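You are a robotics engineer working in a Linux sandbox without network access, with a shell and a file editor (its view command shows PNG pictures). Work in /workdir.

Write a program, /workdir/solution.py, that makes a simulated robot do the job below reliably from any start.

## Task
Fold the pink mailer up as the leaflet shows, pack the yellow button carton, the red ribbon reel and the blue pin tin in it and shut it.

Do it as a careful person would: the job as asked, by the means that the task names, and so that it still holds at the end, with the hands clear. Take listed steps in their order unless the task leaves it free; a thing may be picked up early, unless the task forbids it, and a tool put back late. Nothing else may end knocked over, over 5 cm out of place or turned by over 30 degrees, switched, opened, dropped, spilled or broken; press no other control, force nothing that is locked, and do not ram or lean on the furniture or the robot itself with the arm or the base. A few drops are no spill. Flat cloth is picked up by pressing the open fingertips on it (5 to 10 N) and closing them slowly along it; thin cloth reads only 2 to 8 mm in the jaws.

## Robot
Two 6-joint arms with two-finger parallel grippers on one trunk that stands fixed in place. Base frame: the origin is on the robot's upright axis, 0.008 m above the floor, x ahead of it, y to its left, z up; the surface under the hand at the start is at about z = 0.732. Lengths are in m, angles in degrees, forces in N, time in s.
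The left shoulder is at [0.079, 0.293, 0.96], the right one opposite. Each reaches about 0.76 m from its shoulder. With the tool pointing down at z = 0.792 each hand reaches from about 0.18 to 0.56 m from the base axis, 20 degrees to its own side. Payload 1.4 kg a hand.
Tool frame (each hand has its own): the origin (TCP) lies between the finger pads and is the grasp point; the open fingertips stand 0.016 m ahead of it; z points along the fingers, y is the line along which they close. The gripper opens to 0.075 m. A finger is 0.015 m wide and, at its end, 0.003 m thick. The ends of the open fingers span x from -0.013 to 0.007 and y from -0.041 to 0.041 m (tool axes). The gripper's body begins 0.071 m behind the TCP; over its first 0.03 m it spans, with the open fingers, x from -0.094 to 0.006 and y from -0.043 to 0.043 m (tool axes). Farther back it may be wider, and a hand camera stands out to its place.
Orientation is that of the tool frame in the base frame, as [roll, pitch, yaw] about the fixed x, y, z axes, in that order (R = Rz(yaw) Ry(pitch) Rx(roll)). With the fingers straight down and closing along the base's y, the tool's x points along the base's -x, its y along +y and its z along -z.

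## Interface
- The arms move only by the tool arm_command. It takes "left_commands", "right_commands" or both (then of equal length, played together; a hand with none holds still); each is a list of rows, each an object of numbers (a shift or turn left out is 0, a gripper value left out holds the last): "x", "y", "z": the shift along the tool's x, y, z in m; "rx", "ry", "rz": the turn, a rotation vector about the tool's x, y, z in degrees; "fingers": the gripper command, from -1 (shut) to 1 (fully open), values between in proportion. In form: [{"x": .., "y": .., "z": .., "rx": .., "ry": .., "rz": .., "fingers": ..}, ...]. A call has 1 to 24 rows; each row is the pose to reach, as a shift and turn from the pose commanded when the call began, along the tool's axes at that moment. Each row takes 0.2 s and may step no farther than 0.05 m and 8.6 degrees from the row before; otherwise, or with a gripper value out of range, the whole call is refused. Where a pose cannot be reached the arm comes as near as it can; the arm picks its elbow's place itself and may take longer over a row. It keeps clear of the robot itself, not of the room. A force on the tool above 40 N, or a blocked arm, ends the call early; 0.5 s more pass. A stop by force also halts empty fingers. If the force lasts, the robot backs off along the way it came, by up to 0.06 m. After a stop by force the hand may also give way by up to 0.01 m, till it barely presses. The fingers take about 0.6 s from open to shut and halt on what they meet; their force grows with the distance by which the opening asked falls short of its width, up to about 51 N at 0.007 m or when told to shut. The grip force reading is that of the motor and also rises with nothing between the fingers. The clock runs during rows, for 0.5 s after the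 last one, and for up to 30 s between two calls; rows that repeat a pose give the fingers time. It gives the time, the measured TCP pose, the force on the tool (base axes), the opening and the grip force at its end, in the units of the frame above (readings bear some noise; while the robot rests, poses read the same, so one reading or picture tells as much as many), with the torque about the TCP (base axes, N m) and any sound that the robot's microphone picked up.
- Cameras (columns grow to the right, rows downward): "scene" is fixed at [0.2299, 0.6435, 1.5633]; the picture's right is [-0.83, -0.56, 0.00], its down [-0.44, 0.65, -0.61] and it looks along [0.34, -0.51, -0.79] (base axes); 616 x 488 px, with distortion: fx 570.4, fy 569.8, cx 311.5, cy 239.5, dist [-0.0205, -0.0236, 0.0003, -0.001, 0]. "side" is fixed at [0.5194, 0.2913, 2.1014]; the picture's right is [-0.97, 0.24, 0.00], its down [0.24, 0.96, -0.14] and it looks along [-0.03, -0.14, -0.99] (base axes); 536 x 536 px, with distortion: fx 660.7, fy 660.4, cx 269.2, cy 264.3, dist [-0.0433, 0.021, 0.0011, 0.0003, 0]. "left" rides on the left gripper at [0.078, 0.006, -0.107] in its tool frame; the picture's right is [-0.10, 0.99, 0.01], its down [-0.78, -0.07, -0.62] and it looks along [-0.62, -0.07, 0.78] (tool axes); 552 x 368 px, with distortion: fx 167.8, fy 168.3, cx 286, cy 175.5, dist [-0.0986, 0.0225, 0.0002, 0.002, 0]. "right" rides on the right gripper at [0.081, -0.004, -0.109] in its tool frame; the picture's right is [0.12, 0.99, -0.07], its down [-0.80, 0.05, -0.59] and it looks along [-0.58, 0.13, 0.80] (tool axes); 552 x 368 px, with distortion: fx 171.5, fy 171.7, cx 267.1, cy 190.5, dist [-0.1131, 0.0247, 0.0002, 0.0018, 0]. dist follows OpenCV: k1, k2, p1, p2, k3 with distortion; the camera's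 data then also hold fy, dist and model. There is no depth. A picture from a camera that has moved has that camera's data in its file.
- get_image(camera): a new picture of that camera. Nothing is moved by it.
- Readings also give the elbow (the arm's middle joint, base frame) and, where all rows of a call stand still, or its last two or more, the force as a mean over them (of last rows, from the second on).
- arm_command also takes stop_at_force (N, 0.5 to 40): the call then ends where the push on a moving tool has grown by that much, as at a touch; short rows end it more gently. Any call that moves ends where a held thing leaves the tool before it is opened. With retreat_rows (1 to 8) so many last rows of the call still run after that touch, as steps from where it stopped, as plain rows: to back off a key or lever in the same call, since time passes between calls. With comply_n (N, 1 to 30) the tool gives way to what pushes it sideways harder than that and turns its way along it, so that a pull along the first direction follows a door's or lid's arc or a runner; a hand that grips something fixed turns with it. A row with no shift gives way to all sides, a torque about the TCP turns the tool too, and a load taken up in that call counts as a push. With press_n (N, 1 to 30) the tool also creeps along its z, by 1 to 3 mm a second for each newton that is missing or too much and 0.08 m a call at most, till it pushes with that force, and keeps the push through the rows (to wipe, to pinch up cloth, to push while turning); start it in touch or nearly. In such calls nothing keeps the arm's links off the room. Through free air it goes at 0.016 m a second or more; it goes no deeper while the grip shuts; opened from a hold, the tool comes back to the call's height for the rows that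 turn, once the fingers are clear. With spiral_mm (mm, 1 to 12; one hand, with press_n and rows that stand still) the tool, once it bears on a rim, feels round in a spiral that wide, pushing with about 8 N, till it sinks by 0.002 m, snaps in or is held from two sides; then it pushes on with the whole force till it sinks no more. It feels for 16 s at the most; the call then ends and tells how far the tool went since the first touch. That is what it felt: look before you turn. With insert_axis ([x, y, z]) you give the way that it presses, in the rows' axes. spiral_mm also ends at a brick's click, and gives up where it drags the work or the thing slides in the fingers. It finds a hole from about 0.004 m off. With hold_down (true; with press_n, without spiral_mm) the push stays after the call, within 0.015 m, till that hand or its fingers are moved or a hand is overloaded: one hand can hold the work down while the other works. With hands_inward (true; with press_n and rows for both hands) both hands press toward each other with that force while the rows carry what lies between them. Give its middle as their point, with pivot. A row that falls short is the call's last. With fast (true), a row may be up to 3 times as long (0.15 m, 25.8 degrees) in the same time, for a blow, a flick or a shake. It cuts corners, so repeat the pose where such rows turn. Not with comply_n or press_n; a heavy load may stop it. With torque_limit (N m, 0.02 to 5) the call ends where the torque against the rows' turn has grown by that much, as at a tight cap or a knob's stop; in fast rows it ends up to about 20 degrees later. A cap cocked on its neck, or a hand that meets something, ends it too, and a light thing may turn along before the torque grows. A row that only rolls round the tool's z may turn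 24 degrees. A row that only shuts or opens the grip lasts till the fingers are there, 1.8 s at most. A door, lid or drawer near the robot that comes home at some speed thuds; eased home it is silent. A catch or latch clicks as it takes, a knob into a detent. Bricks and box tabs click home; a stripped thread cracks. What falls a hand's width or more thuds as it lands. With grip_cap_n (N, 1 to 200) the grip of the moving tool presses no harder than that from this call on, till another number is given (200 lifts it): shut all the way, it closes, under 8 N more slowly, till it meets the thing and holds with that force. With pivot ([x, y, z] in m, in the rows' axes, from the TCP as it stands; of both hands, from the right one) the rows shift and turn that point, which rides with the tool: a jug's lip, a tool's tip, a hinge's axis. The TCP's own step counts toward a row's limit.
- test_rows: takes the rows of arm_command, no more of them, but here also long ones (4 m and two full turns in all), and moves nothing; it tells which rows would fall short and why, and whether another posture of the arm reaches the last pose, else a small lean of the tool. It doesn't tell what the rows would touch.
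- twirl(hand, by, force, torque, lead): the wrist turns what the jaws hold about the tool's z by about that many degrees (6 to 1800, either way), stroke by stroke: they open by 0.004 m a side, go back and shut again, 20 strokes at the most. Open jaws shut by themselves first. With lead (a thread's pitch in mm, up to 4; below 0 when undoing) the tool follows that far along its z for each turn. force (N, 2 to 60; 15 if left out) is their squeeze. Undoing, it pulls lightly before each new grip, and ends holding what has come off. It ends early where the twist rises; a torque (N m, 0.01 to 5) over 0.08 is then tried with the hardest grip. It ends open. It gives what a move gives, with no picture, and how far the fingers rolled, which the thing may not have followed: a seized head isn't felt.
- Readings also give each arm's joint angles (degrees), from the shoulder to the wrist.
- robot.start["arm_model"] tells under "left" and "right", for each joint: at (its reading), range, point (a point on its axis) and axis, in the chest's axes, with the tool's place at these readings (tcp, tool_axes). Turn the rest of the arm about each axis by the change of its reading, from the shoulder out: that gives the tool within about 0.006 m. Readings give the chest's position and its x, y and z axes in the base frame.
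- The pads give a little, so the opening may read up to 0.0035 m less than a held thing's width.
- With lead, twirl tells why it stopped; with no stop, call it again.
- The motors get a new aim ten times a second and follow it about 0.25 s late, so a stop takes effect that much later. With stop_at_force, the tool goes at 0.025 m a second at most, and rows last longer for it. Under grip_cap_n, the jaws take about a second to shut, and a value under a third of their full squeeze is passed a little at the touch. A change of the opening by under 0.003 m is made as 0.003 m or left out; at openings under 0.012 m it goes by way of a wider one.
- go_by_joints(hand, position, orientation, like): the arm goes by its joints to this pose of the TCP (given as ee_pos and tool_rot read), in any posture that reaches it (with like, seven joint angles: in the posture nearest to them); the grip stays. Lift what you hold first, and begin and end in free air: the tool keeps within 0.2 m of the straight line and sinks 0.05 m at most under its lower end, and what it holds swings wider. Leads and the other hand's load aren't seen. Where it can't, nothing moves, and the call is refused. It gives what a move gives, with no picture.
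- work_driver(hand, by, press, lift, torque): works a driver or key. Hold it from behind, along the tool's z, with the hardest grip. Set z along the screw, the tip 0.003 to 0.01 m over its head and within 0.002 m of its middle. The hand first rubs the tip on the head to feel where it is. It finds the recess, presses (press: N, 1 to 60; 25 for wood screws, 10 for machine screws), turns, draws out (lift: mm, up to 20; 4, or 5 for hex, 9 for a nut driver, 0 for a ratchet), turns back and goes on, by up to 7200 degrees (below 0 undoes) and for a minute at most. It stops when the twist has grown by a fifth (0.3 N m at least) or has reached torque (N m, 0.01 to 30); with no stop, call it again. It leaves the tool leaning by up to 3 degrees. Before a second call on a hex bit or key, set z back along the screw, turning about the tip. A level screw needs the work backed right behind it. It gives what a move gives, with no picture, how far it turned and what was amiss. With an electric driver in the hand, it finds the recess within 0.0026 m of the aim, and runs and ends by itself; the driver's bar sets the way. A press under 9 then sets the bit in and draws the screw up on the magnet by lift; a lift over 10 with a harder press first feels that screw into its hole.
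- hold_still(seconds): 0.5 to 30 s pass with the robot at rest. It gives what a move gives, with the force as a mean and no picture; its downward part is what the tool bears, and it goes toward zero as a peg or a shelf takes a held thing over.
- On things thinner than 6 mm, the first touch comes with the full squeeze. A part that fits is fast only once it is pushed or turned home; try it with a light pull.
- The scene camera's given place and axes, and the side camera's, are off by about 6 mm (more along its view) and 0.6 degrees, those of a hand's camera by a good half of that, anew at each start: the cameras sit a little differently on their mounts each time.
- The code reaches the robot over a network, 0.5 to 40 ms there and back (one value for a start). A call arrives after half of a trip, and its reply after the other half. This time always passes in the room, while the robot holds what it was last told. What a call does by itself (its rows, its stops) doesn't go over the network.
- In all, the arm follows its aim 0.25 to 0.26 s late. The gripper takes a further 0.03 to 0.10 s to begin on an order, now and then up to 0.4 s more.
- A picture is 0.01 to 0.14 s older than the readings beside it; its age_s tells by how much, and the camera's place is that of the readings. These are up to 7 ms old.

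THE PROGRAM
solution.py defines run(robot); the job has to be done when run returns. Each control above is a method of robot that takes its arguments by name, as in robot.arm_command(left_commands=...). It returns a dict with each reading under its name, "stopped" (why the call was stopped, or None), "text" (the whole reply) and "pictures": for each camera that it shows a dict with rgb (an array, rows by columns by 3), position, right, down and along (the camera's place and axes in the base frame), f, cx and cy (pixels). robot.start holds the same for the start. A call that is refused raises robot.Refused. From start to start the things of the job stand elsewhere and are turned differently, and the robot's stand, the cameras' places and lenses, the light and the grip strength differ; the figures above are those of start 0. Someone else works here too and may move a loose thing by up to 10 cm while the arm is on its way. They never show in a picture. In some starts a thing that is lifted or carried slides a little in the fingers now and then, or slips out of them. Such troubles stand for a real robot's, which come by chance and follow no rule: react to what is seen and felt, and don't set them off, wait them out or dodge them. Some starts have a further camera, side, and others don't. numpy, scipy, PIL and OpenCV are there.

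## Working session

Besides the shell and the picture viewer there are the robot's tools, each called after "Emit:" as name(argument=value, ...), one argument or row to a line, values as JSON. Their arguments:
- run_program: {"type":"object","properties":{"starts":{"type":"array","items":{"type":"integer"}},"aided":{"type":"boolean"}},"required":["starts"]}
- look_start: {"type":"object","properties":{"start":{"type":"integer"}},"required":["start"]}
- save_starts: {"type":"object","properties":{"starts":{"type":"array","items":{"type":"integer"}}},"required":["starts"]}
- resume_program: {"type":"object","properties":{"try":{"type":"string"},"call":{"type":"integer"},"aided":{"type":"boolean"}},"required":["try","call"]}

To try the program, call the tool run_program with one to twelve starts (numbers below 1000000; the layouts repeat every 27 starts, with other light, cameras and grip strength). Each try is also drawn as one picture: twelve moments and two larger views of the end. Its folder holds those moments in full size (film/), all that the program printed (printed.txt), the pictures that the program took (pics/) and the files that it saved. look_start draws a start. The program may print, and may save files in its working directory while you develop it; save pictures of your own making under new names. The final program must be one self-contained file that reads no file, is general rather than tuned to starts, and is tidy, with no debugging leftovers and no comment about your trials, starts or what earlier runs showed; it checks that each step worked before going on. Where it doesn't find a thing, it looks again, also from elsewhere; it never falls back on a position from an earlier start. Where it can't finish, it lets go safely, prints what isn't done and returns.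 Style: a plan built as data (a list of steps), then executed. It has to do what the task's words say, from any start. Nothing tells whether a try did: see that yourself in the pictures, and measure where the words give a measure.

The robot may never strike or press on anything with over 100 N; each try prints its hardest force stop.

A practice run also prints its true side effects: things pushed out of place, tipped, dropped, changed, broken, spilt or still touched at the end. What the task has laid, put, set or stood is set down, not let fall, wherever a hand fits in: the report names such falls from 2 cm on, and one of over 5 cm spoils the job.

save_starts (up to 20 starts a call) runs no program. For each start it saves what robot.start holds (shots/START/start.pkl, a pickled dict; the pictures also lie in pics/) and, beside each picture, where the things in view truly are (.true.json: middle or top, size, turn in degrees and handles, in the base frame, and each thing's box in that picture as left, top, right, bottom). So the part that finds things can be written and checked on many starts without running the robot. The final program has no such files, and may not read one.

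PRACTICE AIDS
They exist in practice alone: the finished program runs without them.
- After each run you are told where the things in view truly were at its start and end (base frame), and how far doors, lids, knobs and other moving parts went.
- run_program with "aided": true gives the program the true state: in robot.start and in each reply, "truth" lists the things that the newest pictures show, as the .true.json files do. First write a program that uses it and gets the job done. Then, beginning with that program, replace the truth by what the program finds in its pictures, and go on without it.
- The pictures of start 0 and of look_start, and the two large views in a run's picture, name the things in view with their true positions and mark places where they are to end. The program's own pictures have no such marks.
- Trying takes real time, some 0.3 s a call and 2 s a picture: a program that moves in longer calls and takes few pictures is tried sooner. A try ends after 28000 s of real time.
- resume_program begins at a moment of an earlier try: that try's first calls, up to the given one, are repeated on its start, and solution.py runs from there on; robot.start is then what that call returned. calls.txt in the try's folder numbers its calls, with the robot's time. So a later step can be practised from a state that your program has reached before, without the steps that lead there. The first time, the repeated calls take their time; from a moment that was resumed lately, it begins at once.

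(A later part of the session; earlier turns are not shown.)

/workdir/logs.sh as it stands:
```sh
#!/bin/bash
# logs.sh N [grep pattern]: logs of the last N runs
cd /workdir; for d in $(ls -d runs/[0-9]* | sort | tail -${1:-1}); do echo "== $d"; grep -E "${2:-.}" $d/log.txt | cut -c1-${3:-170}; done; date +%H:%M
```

Emit:
run_program(
  starts=[0,5,12,20,24],
  aided=true,
)

```text
start 0: the program ran to its end; ended at 190 s after 193 calls; force stops 0; side effects: notions mailer front is still touched; notions mailer back is still touched; picture: runs/100_start0/film.png
truly, at the start (base frame, m): pink mailer middle [0.378, 0.192, 0.734], turned -102.0 degrees; yellow button carton middle [0.511, -0.102, 0.75], turned 46.0 degrees; pink mailer inside top [0.382, 0.191, 0.735], turned -102.0 degrees; red ribbon reel middle [0.351, -0.118, 0.749], turned 149.0 degrees; blue pin tin middle [0.424, -0.13, 0.749], turned 121.0 degrees; pink mailer front wall middle [0.29, 0.21, 0.734], turned to 0.0 degrees (shut 90.0, open 0.0); pink mailer right outer wall middle [0.352, 0.069, 0.734], turned to -0.0 degrees (shut 90.0, open 0.0); pink mailer back wall middle [0.467, 0.173, 0.734], turned to -0.0 degrees (shut 90.0, open 0.0); pink mailer right front ear middle [0.267, 0.096, 0.734], turned to -0.0 degrees (shut 90.0, open 0.0); pink mailer right wall top middle [0.345, 0.035, 0.734], turned to 0.0 degrees (shut 90.0, open 0.0); pink mailer right back ear middle [0.441, 0.06, 0.734], turned to 0.0 degrees (shut 90.0, open 0.0); pink mailer left outer wall middle [0.404, 0.314, 0.734], turned to -0.0 degrees (shut 90.0, open 0.0); pink mailer right inner wall middle [0.338, 0.002, 0.734], turned to 0.0 degrees (shut 90.0, open 0.0); pink mailer left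 front ear middle [0.315, 0.324, 0.734], turned to -0.0 degrees (shut 90.0, open 0.0); notions board middle [0.429, -0.112, 0.737], turned -83.0 degrees; pink mailer left back ear middle [0.489, 0.287, 0.734], turned to 0.0 degrees (shut 90.0, open 0.0)
truly, at the end (base frame, m): pink mailer middle [0.406, 0.185, 0.768], turned -88.0 degrees; yellow button carton middle [0.511, -0.102, 0.75], turned 46.0 degrees; pink mailer inside top [0.411, 0.185, 0.767], turned -88.0 degrees; red ribbon reel middle [0.351, -0.118, 0.749], turned 149.0 degrees; blue pin tin middle [0.424, -0.13, 0.749], turned 121.0 degrees; pink mailer front wall middle [0.363, 0.183, 0.833], turned to 64.0 degrees (shut 90.0, open 0.0); pink mailer right back ear middle [0.489, 0.072, 0.734], turned to 0.1 degrees (shut 90.0, open 0.0); pink mailer back wall middle [0.486, 0.188, 0.734], turned to 34.7 degrees (shut 90.0, open 0.0); pink mailer left front ear middle [0.358, 0.299, 0.832], turned to -1.0 degrees (shut 90.0, open 0.0); pink mailer right lid wing middle [0.58, 0.086, 0.734], turned to 0.2 degrees (shut 90.0, open 0.0); pink mailer right outer wall middle [0.411, 0.06, 0.768], turned to 0.8 degrees (shut 90.0, open 0.0); pink mailer lid middle [0.575, 0.191, 0.734], turned to 0.5 degrees (shut 90.0, open 0.0); pink mailer left outer wall middle [0.402, 0.31, 0.768], turned to 0.5 degrees (shut 90.0, open 0.0); pink mailer right wall top middle [0.413, 0.025, 0.769], turned to 0.1 degrees (shut 90.0, open 0.0); pink mailer left wall top middle [0.401, 0.345, 0.768], turned to 0.1 degrees (shut 90.0, open 0.0); pink mailer right inner wall middle [0.415, -0.009, 0.769], turned to -0.0 degrees (shut 90.0, open 0.0)
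truly, parts that move: pink mailer front wall turns from 90 (shut) to 0 (open) degrees: 0 at the start, 0 to 136.7 on the way, 64 at the end; pink mailer right outer wall turns from 90 (shut) to 0 (open) degrees: -0 at the start, -0 to 0.8 on the way, 0.8 at the end; pink mailer back wall turns from 90 (shut) to 0 (open) degrees: -0 at the start, -0 to 67.1 on the way, 34.7 at the end; pink mailer right front ear turns from 90 (shut) to 0 (open) degrees: -0 at the start, -4.2 to -0 on the way, -1 at the end; pink mailer right wall top turns from 90 (shut) to 0 (open) degrees: 0 at the start, 0 to 0.2 on the way, 0.1 at the end; pink mailer right back ear turns from 90 (shut) to 0 (open) degrees: 0 at the start, 0 to 0.1 on the way, 0.1 at the end; pink mailer left outer wall turns from 90 (shut) to 0 (open) degrees: -0 at the start, -0 to 0.5 on the way, 0.5 at the end; pink mailer right inner wall turns from 90 (shut) to 0 (open) degrees: 0 at the start, 0 to 0 on the way, -0 at the end

start 5: the program ran to its end; ended at 197 s after 193 calls; force stops 0; side effects: notions mailer front is still touched; notions mailer back is still touched; picture: runs/100_start5/film.png
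truly, at the start (base frame, m): pink mailer middle [0.387, 0.133, 0.736], turned -100.0 degrees; yellow button carton middle [0.31, -0.183, 0.751], turned -65.0 degrees; pink mailer inside top [0.391, 0.132, 0.737], turned -100.0 degrees; red ribbon reel middle [0.465, -0.143, 0.752], turned 70.0 degrees; blue pin tin middle [0.367, -0.157, 0.75], turned 99.0 degrees; pink mailer front wall middle [0.299, 0.149, 0.736], turned to 0.0 degrees (shut 90.0, open 0.0); pink mailer right front ear middle [0.279, 0.035, 0.736], turned to -0.0 degrees (shut 90.0, open 0.0); pink mailer right outer wall middle [0.365, 0.01, 0.736], turned to -0.0 degrees (shut 90.0, open 0.0); pink mailer left front ear middle [0.321, 0.264, 0.736], turned to -0.0 degrees (shut 90.0, open 0.0); pink mailer right wall top middle [0.359, -0.024, 0.736], turned to 0.0 degrees (shut 90.0, open 0.0); pink mailer back wall middle [0.477, 0.117, 0.736], turned to -0.0 degrees (shut 90.0, open 0.0); pink mailer left outer wall middle [0.41, 0.256, 0.736], turned to -0.0 degrees (shut 90.0, open 0.0); notions board middle [0.382, -0.157, 0.739], turned 110.0 degrees; pink mailer right inner wall middle [0.353, -0.058, 0.736], turned to 0.0 degrees (shut 90.0, open 0.0); pink mailer right back ear middle [0.454, 0.003, 0.736], turned to 0.0 degrees (shut 90.0, open 0.0); pink mailer left wall top middle [0.416, 0.29, 0.736], turned to 0.0 degrees (shut 90.0, open 0.0)
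truly, at the end (base frame, m): pink mailer middle [0.396, 0.15, 0.77], turned -91.0 degrees; yellow button carton middle [0.31, -0.183, 0.751], turned -65.0 degrees; pink mailer inside top [0.4, 0.149, 0.769], turned -91.0 degrees; red ribbon reel middle [0.465, -0.143, 0.752], turned 70.0 degrees; blue pin tin middle [0.367, -0.157, 0.75], turned 99.0 degrees; pink mailer front wall middle [0.352, 0.151, 0.835], turned to 64.2 degrees (shut 90.0, open 0.0); pink mailer right back ear middle [0.471, 0.031, 0.736], turned to 0.1 degrees (shut 90.0, open 0.0); pink mailer back wall middle [0.476, 0.148, 0.736], turned to 34.6 degrees (shut 90.0, open 0.0); pink mailer left front ear middle [0.355, 0.267, 0.834], turned to -0.8 degrees (shut 90.0, open 0.0); pink mailer right lid wing middle [0.562, 0.04, 0.736], turned to 0.2 degrees (shut 90.0, open 0.0); pink mailer right outer wall middle [0.393, 0.025, 0.771], turned to 1.2 degrees (shut 90.0, open 0.0); pink mailer lid middle [0.564, 0.145, 0.736], turned to 0.4 degrees (shut 90.0, open 0.0); pink mailer left outer wall middle [0.399, 0.274, 0.77], turned to 0.2 degrees (shut 90.0, open 0.0); pink mailer right wall top middle [0.393, -0.01, 0.771], turned to 0.1 degrees (shut 90.0, open 0.0); pink mailer left wall top middle [0.4, 0.309, 0.77], turned to 0.1 degrees (shut 90.0, open 0.0); pink mailer right inner wall middle [0.392, -0.045, 0.772], turned to -0.0 degrees (shut 90.0, open 0.0)
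truly, parts that move: pink mailer front wall turns from 90 (shut) to 0 (open) degrees: 0 at the start, 0 to 137.9 on the way, 64.2 at the end; pink mailer right front ear turns from 90 (shut) to 0 (open) degrees: -0 at the start, -6.4 to -0 on the way, -0.8 at the end; pink mailer right outer wall turns from 90 (shut) to 0 (open) degrees: -0 at the start, -0 to 1.2 on the way, 1.2 at the end; pink mailer left front ear turns from 90 (shut) to 0 (open) degrees: -0 at the start, -6.4 to -0 on the way, -0.8 at the end; pink mailer right wall top turns from 90 (shut) to 0 (open) degrees: 0 at the start, 0 to 0.1 on the way, 0.1 at the end; pink mailer back wall turns from 90 (shut) to 0 (open) degrees: -0 at the start, -0 to 67 on the way, 34.6 at the end; pink mailer left outer wall turns from 90 (shut) to 0 (open) degrees: -0 at the start, -0 to 0.2 on the way, 0.2 at the end; pink mailer right inner wall turns from 90 (shut) to 0 (open) degrees: 0 at the start, 0 to 0 on the way, -0 at the end

start 12: the program ran to its end; ended at 1007 s after 878 calls; force stops 0; side effects: none; picture: runs/100_start12/film.png
truly, at the start (base frame, m): pink mailer middle [0.373, 0.041, 0.742], turned -74.0 degrees; yellow button carton middle [0.544, -0.279, 0.758], turned -152.0 degrees; pink mailer inside top [0.377, 0.042, 0.743], turned -74.0 degrees; red ribbon reel middle [0.389, -0.329, 0.758], turned 16.0 degrees; blue pin tin middle [0.469, -0.297, 0.758], turned -104.0 degrees; pink mailer front wall middle [0.286, 0.017, 0.742], turned to 0.0 degrees (shut 90.0, open 0.0); pink mailer left front ear middle [0.256, 0.129, 0.742], turned to -0.0 degrees (shut 90.0, open 0.0); pink mailer left outer wall middle [0.339, 0.162, 0.742], turned to -0.0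 degrees (shut 90.0, open 0.0); pink mailer right front ear middle [0.319, -0.095, 0.742], turned to -0.0 degrees (shut 90.0, open 0.0); pink mailer left wall top middle [0.33, 0.195, 0.742], turned to 0.0 degrees (shut 90.0, open 0.0); pink mailer right outer wall middle [0.407, -0.079, 0.742], turned to -0.0 degrees (shut 90.0, open 0.0); pink mailer back wall middle [0.46, 0.066, 0.742], turned to -0.0 degrees (shut 90.0, open 0.0); pink mailer left inner wall middle [0.321, 0.228, 0.742], turned to 0.0 degrees (shut 90.0, open 0.0); pink mailer left back ear middle [0.428, 0.177, 0.742], turned to 0.0 degrees (shut 90.0, open 0.0); pink mailer right wall top middle [0.417, -0.113, 0.742], turned to 0.0 degrees (shut 90.0, open 0.0); pink mailer right inner wall middle [0.426, -0.146, 0.742], turned to 0.0 degrees (shut 90.0, open 0.0)
truly, at the end (base frame, m): pink mailer middle [0.389, 0.023, 0.742], turned -95.0 degrees; yellow button carton middle [0.389, -0.032, 0.752], turned 174.0 degrees; red ribbon reel middle [0.407, 0.072, 0.752], turned 35.0 degrees; blue pin tin middle [0.376, 0.03, 0.752], turned -94.0 degrees; pink mailer right wall top middle [0.381, -0.067, 0.805], turned to 90.3 degrees (shut 90.0, open 0.0); pink mailer left wall top middle [0.396, 0.113, 0.806], turned to 78.8 degrees (shut 90.0, open 0.0); pink mailer right lid wing middle [0.376, -0.059, 0.804], turned to 89.1 degrees (shut 90.0, open 0.0); pink mailer left lid wing middle [0.391, 0.106, 0.804], turned to 88.5 degrees (shut 90.0, open 0.0); pink mailer right outer wall middle [0.38, -0.07, 0.774], turned to 89.6 degrees (shut 90.0, open 0.0); pink mailer left outer wall middle [0.397, 0.116, 0.774], turned to 89.7 degrees (shut 90.0, open 0.0); pink mailer left inner wall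 middle [0.396, 0.109, 0.775], turned to 100.5 degrees (shut 90.0, open 0.0); pink mailer lid middle [0.393, 0.023, 0.826], turned to 67.5 degrees (shut 90.0, open 0.0); pink mailer tuck flap middle [0.336, 0.028, 0.819], turned to 103.8 degrees (shut 90.0, open 0.0); notions board middle [0.481, -0.302, 0.745], turned -79.0 degrees; pink mailer front wall middle [0.329, 0.028, 0.773], turned to 89.4 degrees (shut 90.0, open 0.0); pink mailer back wall middle [0.447, 0.018, 0.774], turned to 91.2 degrees (shut 90.0, open 0.0)
truly, parts that move: pink mailer front wall turns from 90 (shut) to 0 (open) degrees: 0 at the start, 0 to 142.1 on the way, 89.4 at the end; pink mailer left front ear turns from 90 (shut) to 0 (open) degrees: -0 at the start, -15.2 to 146.4 on the way, 89.5 at the end; pink mailer left outer wall turns from 90 (shut) to 0 (open) degrees: -0 at the start, -0 to 90.5 on the way, 89.7 at the end; pink mailer right front ear turns from 90 (shut) to 0 (open) degrees: -0 at the start, -15.2 to 148.1 on the way, 89.5 at the end; pink mailer left wall top turns from 90 (shut) to 0 (open) degrees: 0 at the start, 0 to 79.5 on the way, 78.8 at the end; pink mailer right outer wall turns from 90 (shut) to 0 (open) degrees: -0 at the start, -0 to 90.4 on the way, 89.6 at the end; pink mailer back wall turns from 90 (shut) to 0 (open) degrees: -0 at the start, -0 to 140.7 on the way, 91.2 at the end; pink mailer left inner wall turns from 90 (shut) to 0 (open) degrees: 0 at the start, 0 to 123.8 on the way, 100.5 at the end
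lift the front wall off the table: the front crease stands at 5 degrees
fold the back wall up: the left hand is caught on something
fold the right lid wing in: the right wing crease stands at 48 degrees
shut the lid: the lid crease stands at 67 degrees
shut the lid: the lid crease stands at 68 degrees

start 20: the program ran to its end; ended at 213 s after 212 calls; force stops 0; side effects: notions mailer front is still touched; notions mailer back is still touched; picture: runs/100_start20/film.png
truly, at the start (base frame, m): pink mailer middle [0.413, 0.133, 0.744], turned -131.0 degrees; yellow button carton middle [0.419, -0.159, 0.76], turned 112.0 degrees; pink mailer inside top [0.416, 0.13, 0.745], turned -131.0 degrees; red ribbon reel middle [0.278, -0.122, 0.76], turned -49.0 degrees; blue pin tin middle [0.351, -0.122, 0.76], turned -105.0 degrees; notions board middle [0.353, -0.135, 0.747], turned -105.0 degrees; pink mailer right front ear middle [0.27, 0.103, 0.744], turned to -0.0 degrees (shut 90.0, open 0.0); pink mailer front wall middle [0.344, 0.192, 0.744], turned to 0.0 degrees (shut 90.0, open 0.0); pink mailer right outer wall middle [0.332, 0.038, 0.744], turned to -0.0 degrees (shut 90.0, open 0.0); pink mailer right wall top middle [0.309, 0.012, 0.744], turned to 0.0 degrees (shut 90.0, open 0.0); pink mailer right inner wall middle [0.287, -0.014, 0.744], turned to 0.0 degrees (shut 90.0, open 0.0); pink mailer right back ear middle [0.405, -0.013, 0.744], turned to 0.0 degrees (shut 90.0, open 0.0); pink mailer right lid wing middle [0.481, -0.064, 0.744], turned to 0.0 degrees (shut 90.0, open 0.0); pink mailer back wall middle [0.482, 0.074, 0.744], turned to -0.0 degrees (shut 90.0, open 0.0); pink mailer left front ear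 middle [0.421, 0.279, 0.744], turned to -0.0 degrees (shut 90.0, open 0.0); pink mailer left outer wall middle [0.494, 0.228, 0.744], turned to -0.0 degrees (shut 90.0, open 0.0)
truly, at the end (base frame, m): pink mailer middle [0.409, 0.166, 0.778], turned -90.0 degrees; yellow button carton middle [0.419, -0.159, 0.76], turned 112.0 degrees; pink mailer inside top [0.413, 0.166, 0.777], turned -90.0 degrees; red ribbon reel middle [0.278, -0.122, 0.76], turned -49.0 degrees; blue pin tin middle [0.351, -0.122, 0.76], turned -105.0 degrees; pink mailer front wall middle [0.365, 0.166, 0.842], turned to 64.1 degrees (shut 90.0, open 0.0); pink mailer right back ear middle [0.487, 0.05, 0.744], turned to 0.1 degrees (shut 90.0, open 0.0); pink mailer back wall middle [0.489, 0.166, 0.744], turned to 34.3 degrees (shut 90.0, open 0.0); pink mailer left front ear middle [0.365, 0.283, 0.841], turned to -0.7 degrees (shut 90.0, open 0.0); pink mailer right lid wing middle [0.578, 0.06, 0.744], turned to 0.1 degrees (shut 90.0, open 0.0); pink mailer lid middle [0.578, 0.166, 0.744], turned to 0.5 degrees (shut 90.0, open 0.0); pink mailer right outer wall middle [0.409, 0.041, 0.778], turned to 0.4 degrees (shut 90.0, open 0.0); pink mailer left outer wall middle [0.409, 0.291, 0.778], turned to 0.1 degrees (shut 90.0, open 0.0); pink mailer right wall top middle [0.409, 0.006, 0.778], turned to 0.1 degrees (shut 90.0, open 0.0); pink mailer left wall top middle [0.409, 0.326, 0.778], turned to 0.1 degrees (shut 90.0, open 0.0); pink mailer right inner wall middle [0.409, -0.028, 0.778], turned to -0.0 degrees (shut 90.0, open 0.0)
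truly, parts that move: pink mailer right front ear turns from 90 (shut) to 0 (open) degrees: -0 at the start, -8.4 to -0 on the way, -0.7 at the end; pink mailer front wall turns from 90 (shut) to 0 (open) degrees: 0 at the start, 0 to 138.9 on the way, 64.1 at the end; pink mailer right outer wall turns from 90 (shut) to 0 (open) degrees: -0 at the start, -0 to 0.4 on the way, 0.4 at the end; pink mailer right wall top turns from 90 (shut) to 0 (open) degrees: 0 at the start, 0 to 0.1 on the way, 0.1 at the end; pink mailer right inner wall turns from 90 (shut) to 0 (open) degrees: 0 at the start, 0 to 0 on the way, -0 at the end; pink mailer right back ear turns from 90 (shut) to 0 (open) degrees: 0 at the start, 0 to 0.1 on the way, 0.1 at the end; pink mailer right lid wing turns from 90 (shut) to 0 (open) degrees: 0 at the start, 0 to 0.1 on the way, 0.1 at the end; pink mailer back wall turns from 90 (shut) to 0 (open) degrees: -0 at the start, -0 to 66.8 on the way, 34.3 at the end
slide the blank within reach: the blank did not slide all the way

start 24: the program ran to its end; ended at 211 s after 210 calls; force stops 0; side effects: notions mailer front is still touched; notions mailer back is still touched; picture: runs/100_start24/film.png
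truly, at the start (base frame, m): pink mailer middle [0.472, 0.167, 0.739], turned -91.0 degrees; yellow button carton middle [0.399, -0.132, 0.754], turned -5.0 degrees; pink mailer inside top [0.476, 0.167, 0.74], turned -91.0 degrees; red ribbon reel middle [0.473, -0.148, 0.755], turned -149.0 degrees; blue pin tin middle [0.557, -0.185, 0.755], turned 105.0 degrees; pink mailer front wall middle [0.382, 0.169, 0.739], turned to 0.0 degrees (shut 90.0, open 0.0); pink mailer left front ear middle [0.385, 0.285, 0.739], turned to -0.0 degrees (shut 90.0, open 0.0); pink mailer right front ear middle [0.38, 0.053, 0.739], turned to -0.0 degrees (shut 90.0, open 0.0); pink mailer left outer wall middle [0.475, 0.292, 0.739], turned to -0.0 degrees (shut 90.0, open 0.0); pink mailer right outer wall middle [0.469, 0.042, 0.739], turned to -0.0 degrees (shut 90.0, open 0.0); pink mailer left wall top middle [0.476, 0.327, 0.739], turned to 0.0 degrees (shut 90.0, open 0.0); pink mailer right wall top middle [0.468, 0.007, 0.739], turned to 0.0 degrees (shut 90.0, open 0.0); pink mailer back wall middle [0.563, 0.165, 0.739], turned to -0.0 degrees (shut 90.0, open 0.0); pink mailer left inner wall middle [0.476, 0.361, 0.739], turned to 0.0 degrees (shut 90.0, open 0.0); pink mailer right inner wall middle [0.468, -0.027, 0.739], turned to 0.0 degrees (shut 90.0, open 0.0); pink mailer left back ear middle [0.564, 0.281, 0.739], turned to 0.0 degrees (shut 90.0, open 0.0)
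truly, at the end (base frame, m): pink mailer middle [0.455, 0.152, 0.773], turned -87.0 degrees; yellow button carton middle [0.399, -0.132, 0.754], turned -5.0 degrees; pink mailer inside top [0.459, 0.152, 0.772], turned -87.0 degrees; red ribbon reel middle [0.473, -0.148, 0.755], turned -149.0 degrees; blue pin tin middle [0.557, -0.185, 0.755], turned 105.0 degrees; pink mailer front wall middle [0.412, 0.149, 0.838], turned to 63.9 degrees (shut 90.0, open 0.0); pink mailer right back ear middle [0.54, 0.04, 0.739], turned to 0.0 degrees (shut 90.0, open 0.0); pink mailer back wall middle [0.535, 0.156, 0.739], turned to 34.8 degrees (shut 90.0, open 0.0); pink mailer left front ear middle [0.406, 0.265, 0.837], turned to -0.5 degrees (shut 90.0, open 0.0); pink mailer right lid wing middle [0.63, 0.055, 0.739], turned to 0.3 degrees (shut 90.0, open 0.0); pink mailer lid middle [0.624, 0.161, 0.739], turned to 1.0 degrees (shut 90.0, open 0.0); pink mailer left outer wall middle [0.449, 0.276, 0.773], turned to 0.0 degrees (shut 90.0, open 0.0); pink mailer right outer wall middle [0.462, 0.027, 0.773], turned to 0.1 degrees (shut 90.0, open 0.0); pink mailer right wall top middle [0.464, -0.008, 0.773], turned to 0.1 degrees (shut 90.0, open 0.0); pink mailer left wall top middle [0.447, 0.311, 0.773], turned to 0.1 degrees (shut 90.0, open 0.0); pink mailer right front ear middle [0.418, 0.033, 0.837], turned to -0.5 degrees (shut 90.0, open 0.0)
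truly, parts that move: pink mailer front wall turns from 90 (shut) to 0 (open) degrees: 0 at the start, 0 to 141.2 on the way, 63.9 at the end; pink mailer left front ear turns from 90 (shut) to 0 (open) degrees: -0 at the start, -13.2 to -0 on the way, -0.5 at the end; pink mailer right front ear turns from 90 (shut) to 0 (open) degrees: -0 at the start, -13.2 to -0 on the way, -0.5 at the end; pink mailer left outer wall turns from 90 (shut) to 0 (open) degrees: -0 at the start, -0 to 0.1 on the way, 0 at the end; pink mailer right outer wall turns from 90 (shut) to 0 (open) degrees: -0 at the start, -0 to 0.1 on the way, 0.1 at the end; pink mailer left wall top turns from 90 (shut) to 0 (open) degrees: 0 at the start, 0 to 0.1 on the way, 0.1 at the end; pink mailer right wall top turns from 90 (shut) to 0 (open) degrees: 0 at the start, 0 to 0.1 on the way, 0.1 at the end; pink mailer back wall turns from 90 (shut) to 0 (open) degrees: -0 at the start, -0.1 to 60.6 on the way, 34.8 at the end
lift the front wall off the table: the front crease stands at 0 degrees
```

```bash
cd /workdir && ./logs.sh 5 "FAIL|EXTRA|CRASH|GAVE|\[(4|1[1358]|2[0-3])\]" 150
```

```text
== runs/100_start0
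#192 190s [4] lift_back right FAIL Refused('row 1 steps farther than a row can; nothing moved')['lift_back:98', 'let_go:199', 'go:127'] 398,185,2 fron
#192 190s CRASH r/src/hooks.py", line 52, in play
== runs/100_start12
#116 119s [2] lift_front left FAIL the front crease stands at 5 degrees 391,42,9 front=5
#220 217s [4] lift_back right ok 392,44,9 front=89 back=30
#252 247s [5] fold_back left FAIL Trouble('the left hand is caught on something')['fold_back:120', 'follow:173'] 392,45,9 front=79 back=141 Lbear=-8 R
#441 458s EXTRA {'stopped in row 1 (left hand)': 'the held thing left the tool; the commanded pose is now the measured one'}
#473 499s EXTRA {'heard': 'click, click'}
#481 505s [11] roll_side left ok 388,45,11 Lfear=90 Louter=90 Ltop=73 back=88 Linner=106 Lbear=90
#547 569s EXTRA {'heard': 'click, click'}
#554 575s [13] roll_side right ok 385,48,10 Rfear=90 Router=90 Rtop=82 Rinner=97 Rbear=90
#571 590s [15] shift_box right ok 380,25,1
#670 730s [18] pack right ok 379,24,-0
#709 767s [19] fold_wing right FAIL the right wing crease stands at 48 degrees 389,35,4 lid=-8 Rwing=46
#780 838s [20] fold_wing left ok 389,33,3 Lwing=88 lid=-2
#791 864s [21] bend_tuck left ok 393,30,1 tuck=60
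#823 906s [22] fold_tuck right ok 392,31,1 tuck=102
#854 960s [23] shut_lid right FAIL the lid crease stands at 67 degrees 389,27,-3 lid=67
#878 1006s [23] shut_lid right FAIL the lid crease stands at 68 degrees 387,25,-5
#878 1006s GAVE UP
== runs/100_start20
#99 109s [1] slide_blank  FAIL the blank did not slide all the way 398,164,-9
#211 213s [4] lift_back right FAIL Refused('row 1 steps farther than a row can; nothing moved')['lift_back:98', 'let_go:199', 'go:127'] 391,163,0 fron
#211 213s CRASH r/src/hooks.py", line 52, in play
== runs/100_start24
#116 122s [2] lift_front left FAIL the front crease stands at 0 degrees 445,145,3
#209 211s [4] lift_back right FAIL Refused('row 1 steps farther than a row can; nothing moved')['lift_back:98', 'let_go:199', 'go:127'] 445,146,3 fron
#209 211s CRASH r/src/hooks.py", line 52, in play
== runs/100_start5
#192 197s [4] lift_back right FAIL Refused('row 1 steps farther than a row can; nothing moved')['lift_back:98', 'let_go:199', 'go:127'] 379,149,-2 fro
#192 197s CRASH r/src/hooks.py", line 52, in play
18:29
```

```bash
cd /workdir && tail -8 runs/100_start5/moves.txt; grep "fold_back" runs/100_start12/moves.txt | head -12 | cut -c1-110; grep "fold_wing" runs/100_start12/moves.txt | head -24 | cut -c1-110; grep "shut_lid" runs/100_start12/moves.txt | head -24 | cut -c1-110
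```

```text
#177 lift_back:93 l -59,35,24 e0,-0,0 f0,-1,-0 g2 c0,-0,0,-0 
#178 hold:20 r 91,93,56 e0,-0,1 f0,0,-0 g0 c1,-0,0,-0 
#183 hold:22 r 96,60,11 e-2,1,-2 f0,0,0 g0 c0,0,0,-0 
#184 hold:23 r 99,57,-3 e-1,7,-4 f1,-1,-21 g0 c0,0,0,-0 
#185 hold:23 r 96,58,-5 e-4,8,-6 f1,-1,-20 g0 c0,0,0,-0 
#190 lift_back:95 l 23,35,132 e-3,0,-2 f2,-0,2 g2 c38,1,55,-1 back=67 front=41
#192 lift_back:97 l -33,36,92 e-0,1,-1 f0,-1,1 g2 c12,2,34,-0 back=35 front=64
#192 lift_back:98 r 97,56,-5 e9,-52,-80 f-5,27,35 g0 c12,2,34,-0 
#243 fold_back:115 l 211,107,132 e-1,2,1 f0,-1,-0 g1 c-0,-0,0,0 
#245 fold_back:116 l 60,60,176 e-2,2,-0 f-1,-1,-0 g1 c-0,-0,4,0 back=88 lid=8
#246 fold_back:119 l 6,53,64 e-13,3,-5 f-1,0,-0 g1 c-0,-0,0,0 back=131 lid=5
#247 fold_back:120 l 20,33,42 e-10,3,-1 f-2,-1,-4 g1 c-0,-0,0,0 back=136 lid=2
#248 fold_back:120 l 19,32,42 e-10,2,-1 f-1,-2,-4 g1 c-0,-0,0,0 
#249 fold_back:120 l 20,32,42 e-10,2,-1 f0,-2,-5 g1 c-0,-0,0,0 Lbear=-3 Rbear=-3
#250 fold_back:120 l 20,32,41 e-10,2,-1 f1,-2,-5 g1 c-0,-0,0,0 
#251 fold_back:120 l 18,32,37 e-4,2,4 f1,-5,-9 g0 c-0,-0,0,0 back=140 Rbear=-6
#252 fold_back:120 l 17,32,37 e-5,2,3 f2,-6,-10 g0 c-0,-0,0,0 Lbear=-8 Rbear=-8
#273 fold_back:115 l 55,105,206 e0,0,0 f0,-0,-0 g1 c-0,1,0,-0 
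#274 fold_back:116 l 57,57,175 e-5,-1,-1 f-0,-0,0 g1 c-0,1,0,-0 back=93
#275 fold_back:119 l 4,54,65 e-15,4,-5 f-1,-1,-1 g1 c-0,1,0,-0 back=133
#684 fold_wing:24 r 84,165,131 e-1,2,-1 f0,-1,0 g0 c-1,0,0,0 
#685 fold_wing:25 r 83,118,112 e-2,-0,0 f1,-0,-0 g0 c-1,0,0,0 
#686 fold_wing:26 r 64,117,114 e-0,-1,2 f0,0,-1 g0 c-1,0,0,0 
#687 fold_wing:26 r 42,116,111 e-4,-2,-1 f-2,0,-0 g0 c-1,-1,1,0 Rwing=12
#688 fold_wing:26 r 36,116,112 e-3,0,0 f-2,-1,-0 g0 c-2,-1,1,-1 Rwing=18
#689 fold_wing:26 r 32,113,112 e1,1,0 f-1,-3,-1 g0 c-2,-1,1,-1 lid=9 Rwing=28
#690 fold_wing:26 r 29,104,114 e3,-2,2 f-1,-2,-1 g0 c-2,-1,1,-1 Rwing=42
#691 fold_wing:26 r 28,99,115 e4,1,3 f0,-4,-2 g0 c-2,-1,1,-1 Rwing=51
#692 fold_wing:26 r 35,92,116 e11,4,4 f-6,-5,-2 g0 c-2,-1,1,-1 lid=12 Rwing=48
#693 fold_wing:26 r 37,92,115 e14,4,3 f-5,-5,-2 g0 c-2,-1,1,-1 Rwing=42
#694 fold_wing:26 r 34,92,115 e11,3,3 f-2,-5,-2 g0 c-2,-1,1,-1 Rwing=52
#695 fold_wing:26 r -4,79,107 e-28,-10,-5 f3,-0,-0 g0 c-2,-1,0,-1 lid=-1 Rwing=77
#696 fold_wing:26 r 8,73,109 e-17,-7,-3 f-4,-0,0 g0 c-1,1,0,0 lid=-5 Rwing=73
#697 fold_wing:26 r 21,79,109 e-4,-1,-3 f-1,-0,1 g0 c1,2,0,1 Rwing=60
#698 fold_wing:26 r 23,80,109 e-2,1,-3 f1,0,1 g0 c1,3,0,1 lid=-8
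#699 fold_wing:27 r 29,73,110 e0,3,-2 f1,-1,0 g0 c4,5,0,3 Rwing=63
#700 fold_wing:27 r 35,65,112 e0,4,-0 f1,-3,-2 g0 c6,7,0,4 lid=-12 Rwing=69
#701 fold_wing:27 r 41,58,113 e-0,2,1 f5,-4,-3 g0 c8,8,0,5 lid=-15 Rwing=76
#702 fold_wing:27 r 49,53,115 e1,2,3 f9,-4,-2 g0 c10,10,0,5 lid=-18 Rwing=79
#704 fold_wing:29 r 25,152,123 e2,-0,1 f-1,0,-0 g0 c10,9,0,4 Rwing=46
#705 fold_wing:30 r -0,188,129 e-0,-2,-1 f-0,0,1 g0 c10,9,0,4 lid=-8
#710 fold_wing:24 r 85,164,132 e0,1,-0 f0,-0,-0 g0 c-1,-1,0,-0 
#711 fold_wing:25 r 81,116,107 e-3,-2,-5 f1,1,2 g0 c-1,-1,0,-0 
#712 fold_wing:26 r 66,116,116 e1,-2,4 f-0,1,-1 g0 c-1,-1,0,-0 
#824 shut_lid:96 l -88,138,100 e-2,-0,0 f2,-1,-5 g0 c-1,0,0,-1 
#825 shut_lid:97 r 59,94,236 e-1,-1,-1 f0,0,0 g65 c-1,0,0,-1 
#830 shut_lid:99 l -65,7,32 e1,-1,2 f0,-1,-0 g0 c-1,0,0,-0 
#831 shut_lid:101 r 51,5,171 e-3,0,-1 f0,0,0 g56 c5,0,0,-0 
#832 shut_lid:102 r 17,5,157 e-6,-0,-1 f-2,1,-1 g43 c2,-1,0,-0 lid=13
#833 shut_lid:102 r 20,4,157 e-3,-1,-1 f-1,1,-1 g43 c2,-1,0,-0 
#834 shut_lid:102 r 16,5,148 e7,0,3 f-2,-0,-2 g46 c2,-1,0,-1 tuck=111
#835 shut_lid:102 r 12,6,146 e3,1,2 f-2,-0,-2 g44 c1,-2,0,-2 lid=16
#836 shut_lid:102 r 1,6,134 e2,1,3 f-2,-1,-3 g45 c1,-2,0,-2 lid=25 tuck=115
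#837 shut_lid:102 r -10,5,120 e1,-0,2 f-1,-1,-4 g45 c1,-2,0,-2 lid=36 tuck=118
#838 shut_lid:102 r -20,3,102 e-1,-2,-4 f-1,1,-2 g45 c1,-2,0,-2 lid=50
#839 shut_lid:102 r -26,4,90 e-0,-1,-1 f1,-1,-2 g45 c1,-4,0,-2 lid=59
#840 shut_lid:102 r -30,6,75 e0,1,-1 f4,-1,0 g45 c0,-4,0,-3 lid=69
#841 shut_lid:104 r -67,14,70 e-9,9,-9 f-1,0,-1 g72 c1,-6,0,-4 lid=86 tuck=101
#842 shut_lid:106 r -70,14,63 e-4,9,-9 f-1,-0,-2 g72 c1,-6,0,-4 lid=90
#843 shut_lid:106 r -72,13,59 e-0,8,-2 f-0,-2,-8 g72 c2,-5,0,-4 
#844 shut_lid:106 r -73,14,58 e-1,9,-4 f-1,-2,-14 g72 c2,-5,0,-4 
#846 shut_lid:108 r -36,96,174 e1,1,-1 f-0,-1,0 g72 c2,-5,0,-4 lid=67 tuck=104
#847 shut_lid:109 l -82,138,103 e4,-0,3 f1,0,-4 g0 c2,-5,0,-4 
#848 shut_lid:110 l 2,191,131 e2,1,1 f0,-1,-1 g0 c2,-5,0,-4 
#849 shut_lid:111 r -1,191,130 e-1,1,-0 f0,-1,-0 g28 c2,-5,0,-4 
#856 shut_lid:96 l -86,137,101 e0,-1,1 f-1,3,-1 g0 c-1,-0,0,-0 
#857 shut_lid:97 r -54,93,145 e-1,-2,0 f1,3,0 g67 c-1,-0,0,-0 
#862 shut_lid:99 l -63,7,32 e3,-1,2 f-1,-0,1 g0 c-0,0,0,-0 
```

```bash
cd /workdir && for r in 085 086 087; do echo == $r; tail -17 runs/${r}_start7/log.txt | cut -c1-150; done; grep "fold_tuck" runs/100_start12/moves.txt | cut -c1-110
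```

```text
== 085
free @527.4 c 0,0,0 1,0  | l -45,161,148 e-1,1,-2 F3,-1,0 g0
stop @533.7 c 0,0,0 1,0 tuck=107 | l 67,6,36 e-2,-2,1 F5,-1,-2 g0
(8, 104) [-0. -1. -3.] @537.4 c 0,0,0 1,0 tuck=115 | r 32,-5,161 e6,-0,1 F4,1,3 g42
(14, 112) [-0. -1. -4.] @538.3 c 0,0,0 1,0 back=91 lid=13 | r 16,-6,151 e-3,-1,2 F5,1,3 g42
(24, 118) [-0.  0. -6.] @541.0 c -12,1,0 1,0 lid=11 tuck=128 | r 9,-5,138 e0,0,4 F3,-1,3 g44
(34, 118) [-0.  1. -5.] @541.9 c -14,1,0 1,0 lid=21 tuck=134 | r -3,-4,124 e-0,1,-1 F4,-0,4 g44
(44, 118) [-3. -2. -2.] @545.0 c -18,1,0 1,0  | r -7,-3,115 e6,2,2 F4,2,3 g44
(54, 118) JAM[  4.   5. -12.] @547.4 c -23,0,0 2,0 lid=29 | r -19,-4,106 e1,1,7 F-1,-1,9 g44
(62, 116) [-0. -4. -5.] @550.6 c -16,6,0 2,0 lid=39 | r -19,0,97 e7,5,8 F-0,2,9 g45
(69, 114) [ 4.  1. -7.] @553.5 c -18,5,0 3,0 lid=48 | r -26,-1,85 e3,4,7 F-2,-1,12 g45
in @553.5 c -18,5,0 3,0  | r -26,-1,85 e3,4,7 F-2,-1,12 g45
open @555.6 c -26,3,0 5,0 lid=41 tuck=93 | r -42,-0,91 e15,5,20 F-1,-0,4 g72
down @556.7 c -24,4,10 5,10 back=85 lid=60 | r -27,1,83 e33,6,30 F-5,-1,20 g73
EXTRA {'stopped in row 7 (right hand)': 'the held thing left the tool; the commanded pose is now the measured one'}
rel @563.8 c -45,-5,0 5,0 back=91 lid=31 tuck=84 | l 68,6,37 e-1,-2,2 F2,0,-1 g0 r -58,-7,115 e2,-2,-0 F-1,-1,-2 g72
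end @565.7 c -16,-112,63 -75,52 lid=27 tuck=96 | r -1,-191,126 e-1,-1,-4 F-1,-3,-1 g55
end @565.7 c -17,-112,63 -75,52  | r -1,-191,126 e-1,-1,-4 F-1,-3,-1 g55
== 086
stop @545.5 c -1,1,0 1,0  | l -70,10,25 e-4,2,-5 F-2,2,3 g0
10 [ 2. -1. -1.] @551.0 c -8,1,3 -1,3 back=91 lid=3 | r 2,-5,159 e-6,0,-2 F0,-0,-1 g70
20 [-1. -0. -0.] @553.4 c -9,0,2 -1,2 lid=6 | r -4,-4,150 e3,1,0 F4,1,1 g70
30 [ 1.  2. -7.] @556.6 c -9,0,4 -1,4 lid=12 | r -17,-4,144 e4,1,7 F2,-1,3 g70
40 [-2. -1. -1.] @559.1 c -11,-3,1 -3,1 lid=33 | r -34,-6,119 e-1,-1,-4 F3,2,1 g70
50 [-1.  3. -4.] @560.1 c -11,-3,2 -4,2 lid=41 | r -42,-7,108 e-1,-2,0 F4,1,2 g70
60 [-0.  4. -6.] @561.0 c -12,-6,0 -5,0 lid=54 | r -51,-9,90 e-1,-4,-2 F1,1,5 g70
70 [ 4.  7. -4.] @564.2 c -12,-5,0 -5,0 lid=60 | r -53,-4,81 e4,1,3 F0,-5,9 g70
80 [ 4.  7. -2.] @567.3 c -12,-4,0 -5,0  | r -50,0,76 e12,5,12 F2,-5,12 g71
88 JAM[  6.   9. -10.] @568.2 c -12,-2,0 -5,0  | r -49,4,74 e15,9,21 F-3,-9,17 g71
in @568.2 c -12,-2,0 -5,0  | r -49,4,74 e15,9,21 F-3,-9,17 g71
down @569.0 c -12,-2,0 -5,0  | r -46,4,74 e22,9,26 F-1,-4,14 g71
down @569.7 c -12,-2,0 -5,0  | r -48,3,70 e21,8,22 F-2,-3,17 g71
80 @577.4 c -14,-6,3 -6,3 lid=57 | r -49,1,85 e18,6,19 F1,1,-0 g70
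60 @578.7 c -12,-9,7 -6,7 lid=46 | r -49,-2,102 e6,3,6 F0,1,-2 g70
40 @580.0 c -15,-10,0 -7,0 lid=35 | r -33,-4,121 e0,1,-1 F-1,-0,-2 g70
end @585.5 c -15,-10,0 -7,0  | r -33,-4,121 e0,1,-0 F-2,1,-3 g70
== 087
stop @545.6 c -1,1,0 1,0  | l -70,9,26 e-4,1,-4 F-0,2,1 g0
10 [ 1. -2. -1.] @552.8 c -7,0,0 1,0 back=91 lid=6 tuck=117 | r 19,-5,156 e-4,0,-2 F3,1,-0 g41
20 [-1.  0. -4.] @555.9 c -7,0,0 1,0 tuck=121 | r 16,-5,149 e6,0,5 F2,-1,2 g44
30 [-1.  1. -5.] @558.1 c -8,0,0 0,0 lid=17 tuck=129 | r 3,-5,133 e4,0,2 F5,-1,3 g45
40 [ 0.  2. -6.] @559.0 c -9,0,0 0,0 lid=30 | r -11,-5,120 e0,0,1 F3,0,4 g45
50 [ 1.  1. -5.] @559.9 c -9,0,0 0,0 lid=43 | r -20,-4,105 e-1,1,-1 F4,1,4 g45
60 [-2. -5.  8.] @563.0 c -9,-1,0 0,0 lid=62 | r -29,-6,85 e-3,-1,-7 F1,1,2 g44
70 [-0.  0.  1.] @564.0 c -7,-2,0 0,0 lid=65 | r -30,-7,79 e0,-2,2 F1,-0,4 g44
in @564.0 c -7,-2,0 0,0  | r -30,-7,79 e0,-2,2 F1,-0,4 g44
open @566.0 c -15,-4,0 -3,0 lid=56 tuck=105 | r -42,-5,78 e13,-0,10 F2,-0,1 g72
84 @566.9 c -15,-3,0 -3,0  | r -41,-4,77 e22,1,18 F3,-4,11 g71
down @568.0 c -15,-2,0 -3,0 tuck=107 | r -40,-2,76 e29,3,28 F-0,-12,22 g71
down @568.8 c -15,-2,0 -3,0  | r -44,-5,68 e25,-0,20 F1,-11,25 g71
80 @576.4 c -15,-2,3 -3,3 lid=54 tuck=105 | r -45,-1,82 e22,4,16 F2,0,-1 g72
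60 @577.7 c -14,-4,6 -4,6 lid=46 | r -50,-3,102 e5,2,5 F1,0,-2 g72
40 @579.1 c -16,-5,0 -5,0 lid=35 tuck=102 | r -33,-5,121 e0,0,-1 F-2,1,-2 g72
end @584.6 c -16,-5,0 -5,0  | r -34,-4,121 e-0,1,-1 F0,0,-3 g72
#798 fold_tuck:68 l -54,119,169 e0,-1,-1 f-0,2,1 g0 c-1,1,0,-1 
#799 fold_tuck:69 r 69,95,231 e-1,0,1 f0,-1,-0 g64 c-1,1,0,-1 
#804 fold_tuck:71 l -13,29,150 e1,-1,0 f-1,1,1 g0 c-1,1,0,-1 
#805 fold_tuck:72 r 66,5,198 e-4,-0,-5 f0,1,1 g64 c-1,1,0,-1 
#806 fold_tuck:74 r 45,6,188 e-1,1,1 f-0,-0,-1 g64 c-1,1,0,-1 lid=2 tuck=70
#807 fold_tuck:74 r 35,6,177 e-3,1,-3 f1,-0,-2 g64 c-1,1,0,-1 lid=6 tuck=79
#808 fold_tuck:74 r 36,6,170 e-3,1,-3 f2,-0,-3 g64 c-1,1,0,-1 tuck=89
#809 fold_tuck:74 r 40,6,164 e0,1,-2 f2,-0,-4 g64 c-1,1,0,-1 tuck=100
#810 fold_tuck:75 l -44,161,150 e-0,1,-0 f-0,-1,-0 g0 c-1,1,0,-1 
#811 fold_tuck:77 r 36,5,163 e5,-0,4 f1,-0,-4 g45 c-1,1,0,-1 tuck=108
#812 fold_tuck:77 r 36,5,154 e3,-0,5 f1,-0,-4 g37 c-1,1,0,-1 tuck=123
#813 fold_tuck:77 r 41,4,150 e3,-1,8 f1,-1,-4 g29 c-1,1,0,-1 lid=2 tuck=135
#814 fold_tuck:77 r 46,4,149 e3,-1,10 f0,-1,-4 g19 c-1,1,0,-1 tuck=149
#815 fold_tuck:78 r 46,3,145 e-2,-2,7 f1,-1,-2 g6 c-2,1,0,-1 tuck=172
#817 fold_tuck:80 r 34,3,208 e0,-2,0 f0,1,0 g70 c-2,1,0,-1 tuck=102
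#818 fold_tuck:81 l 0,190,130 e0,0,-0 f0,1,-0 g0 c-2,1,0,-1 
#819 fold_tuck:82 r -2,190,130 e-2,-0,0 f1,-0,-1 g18 c-2,1,0,-1 
```

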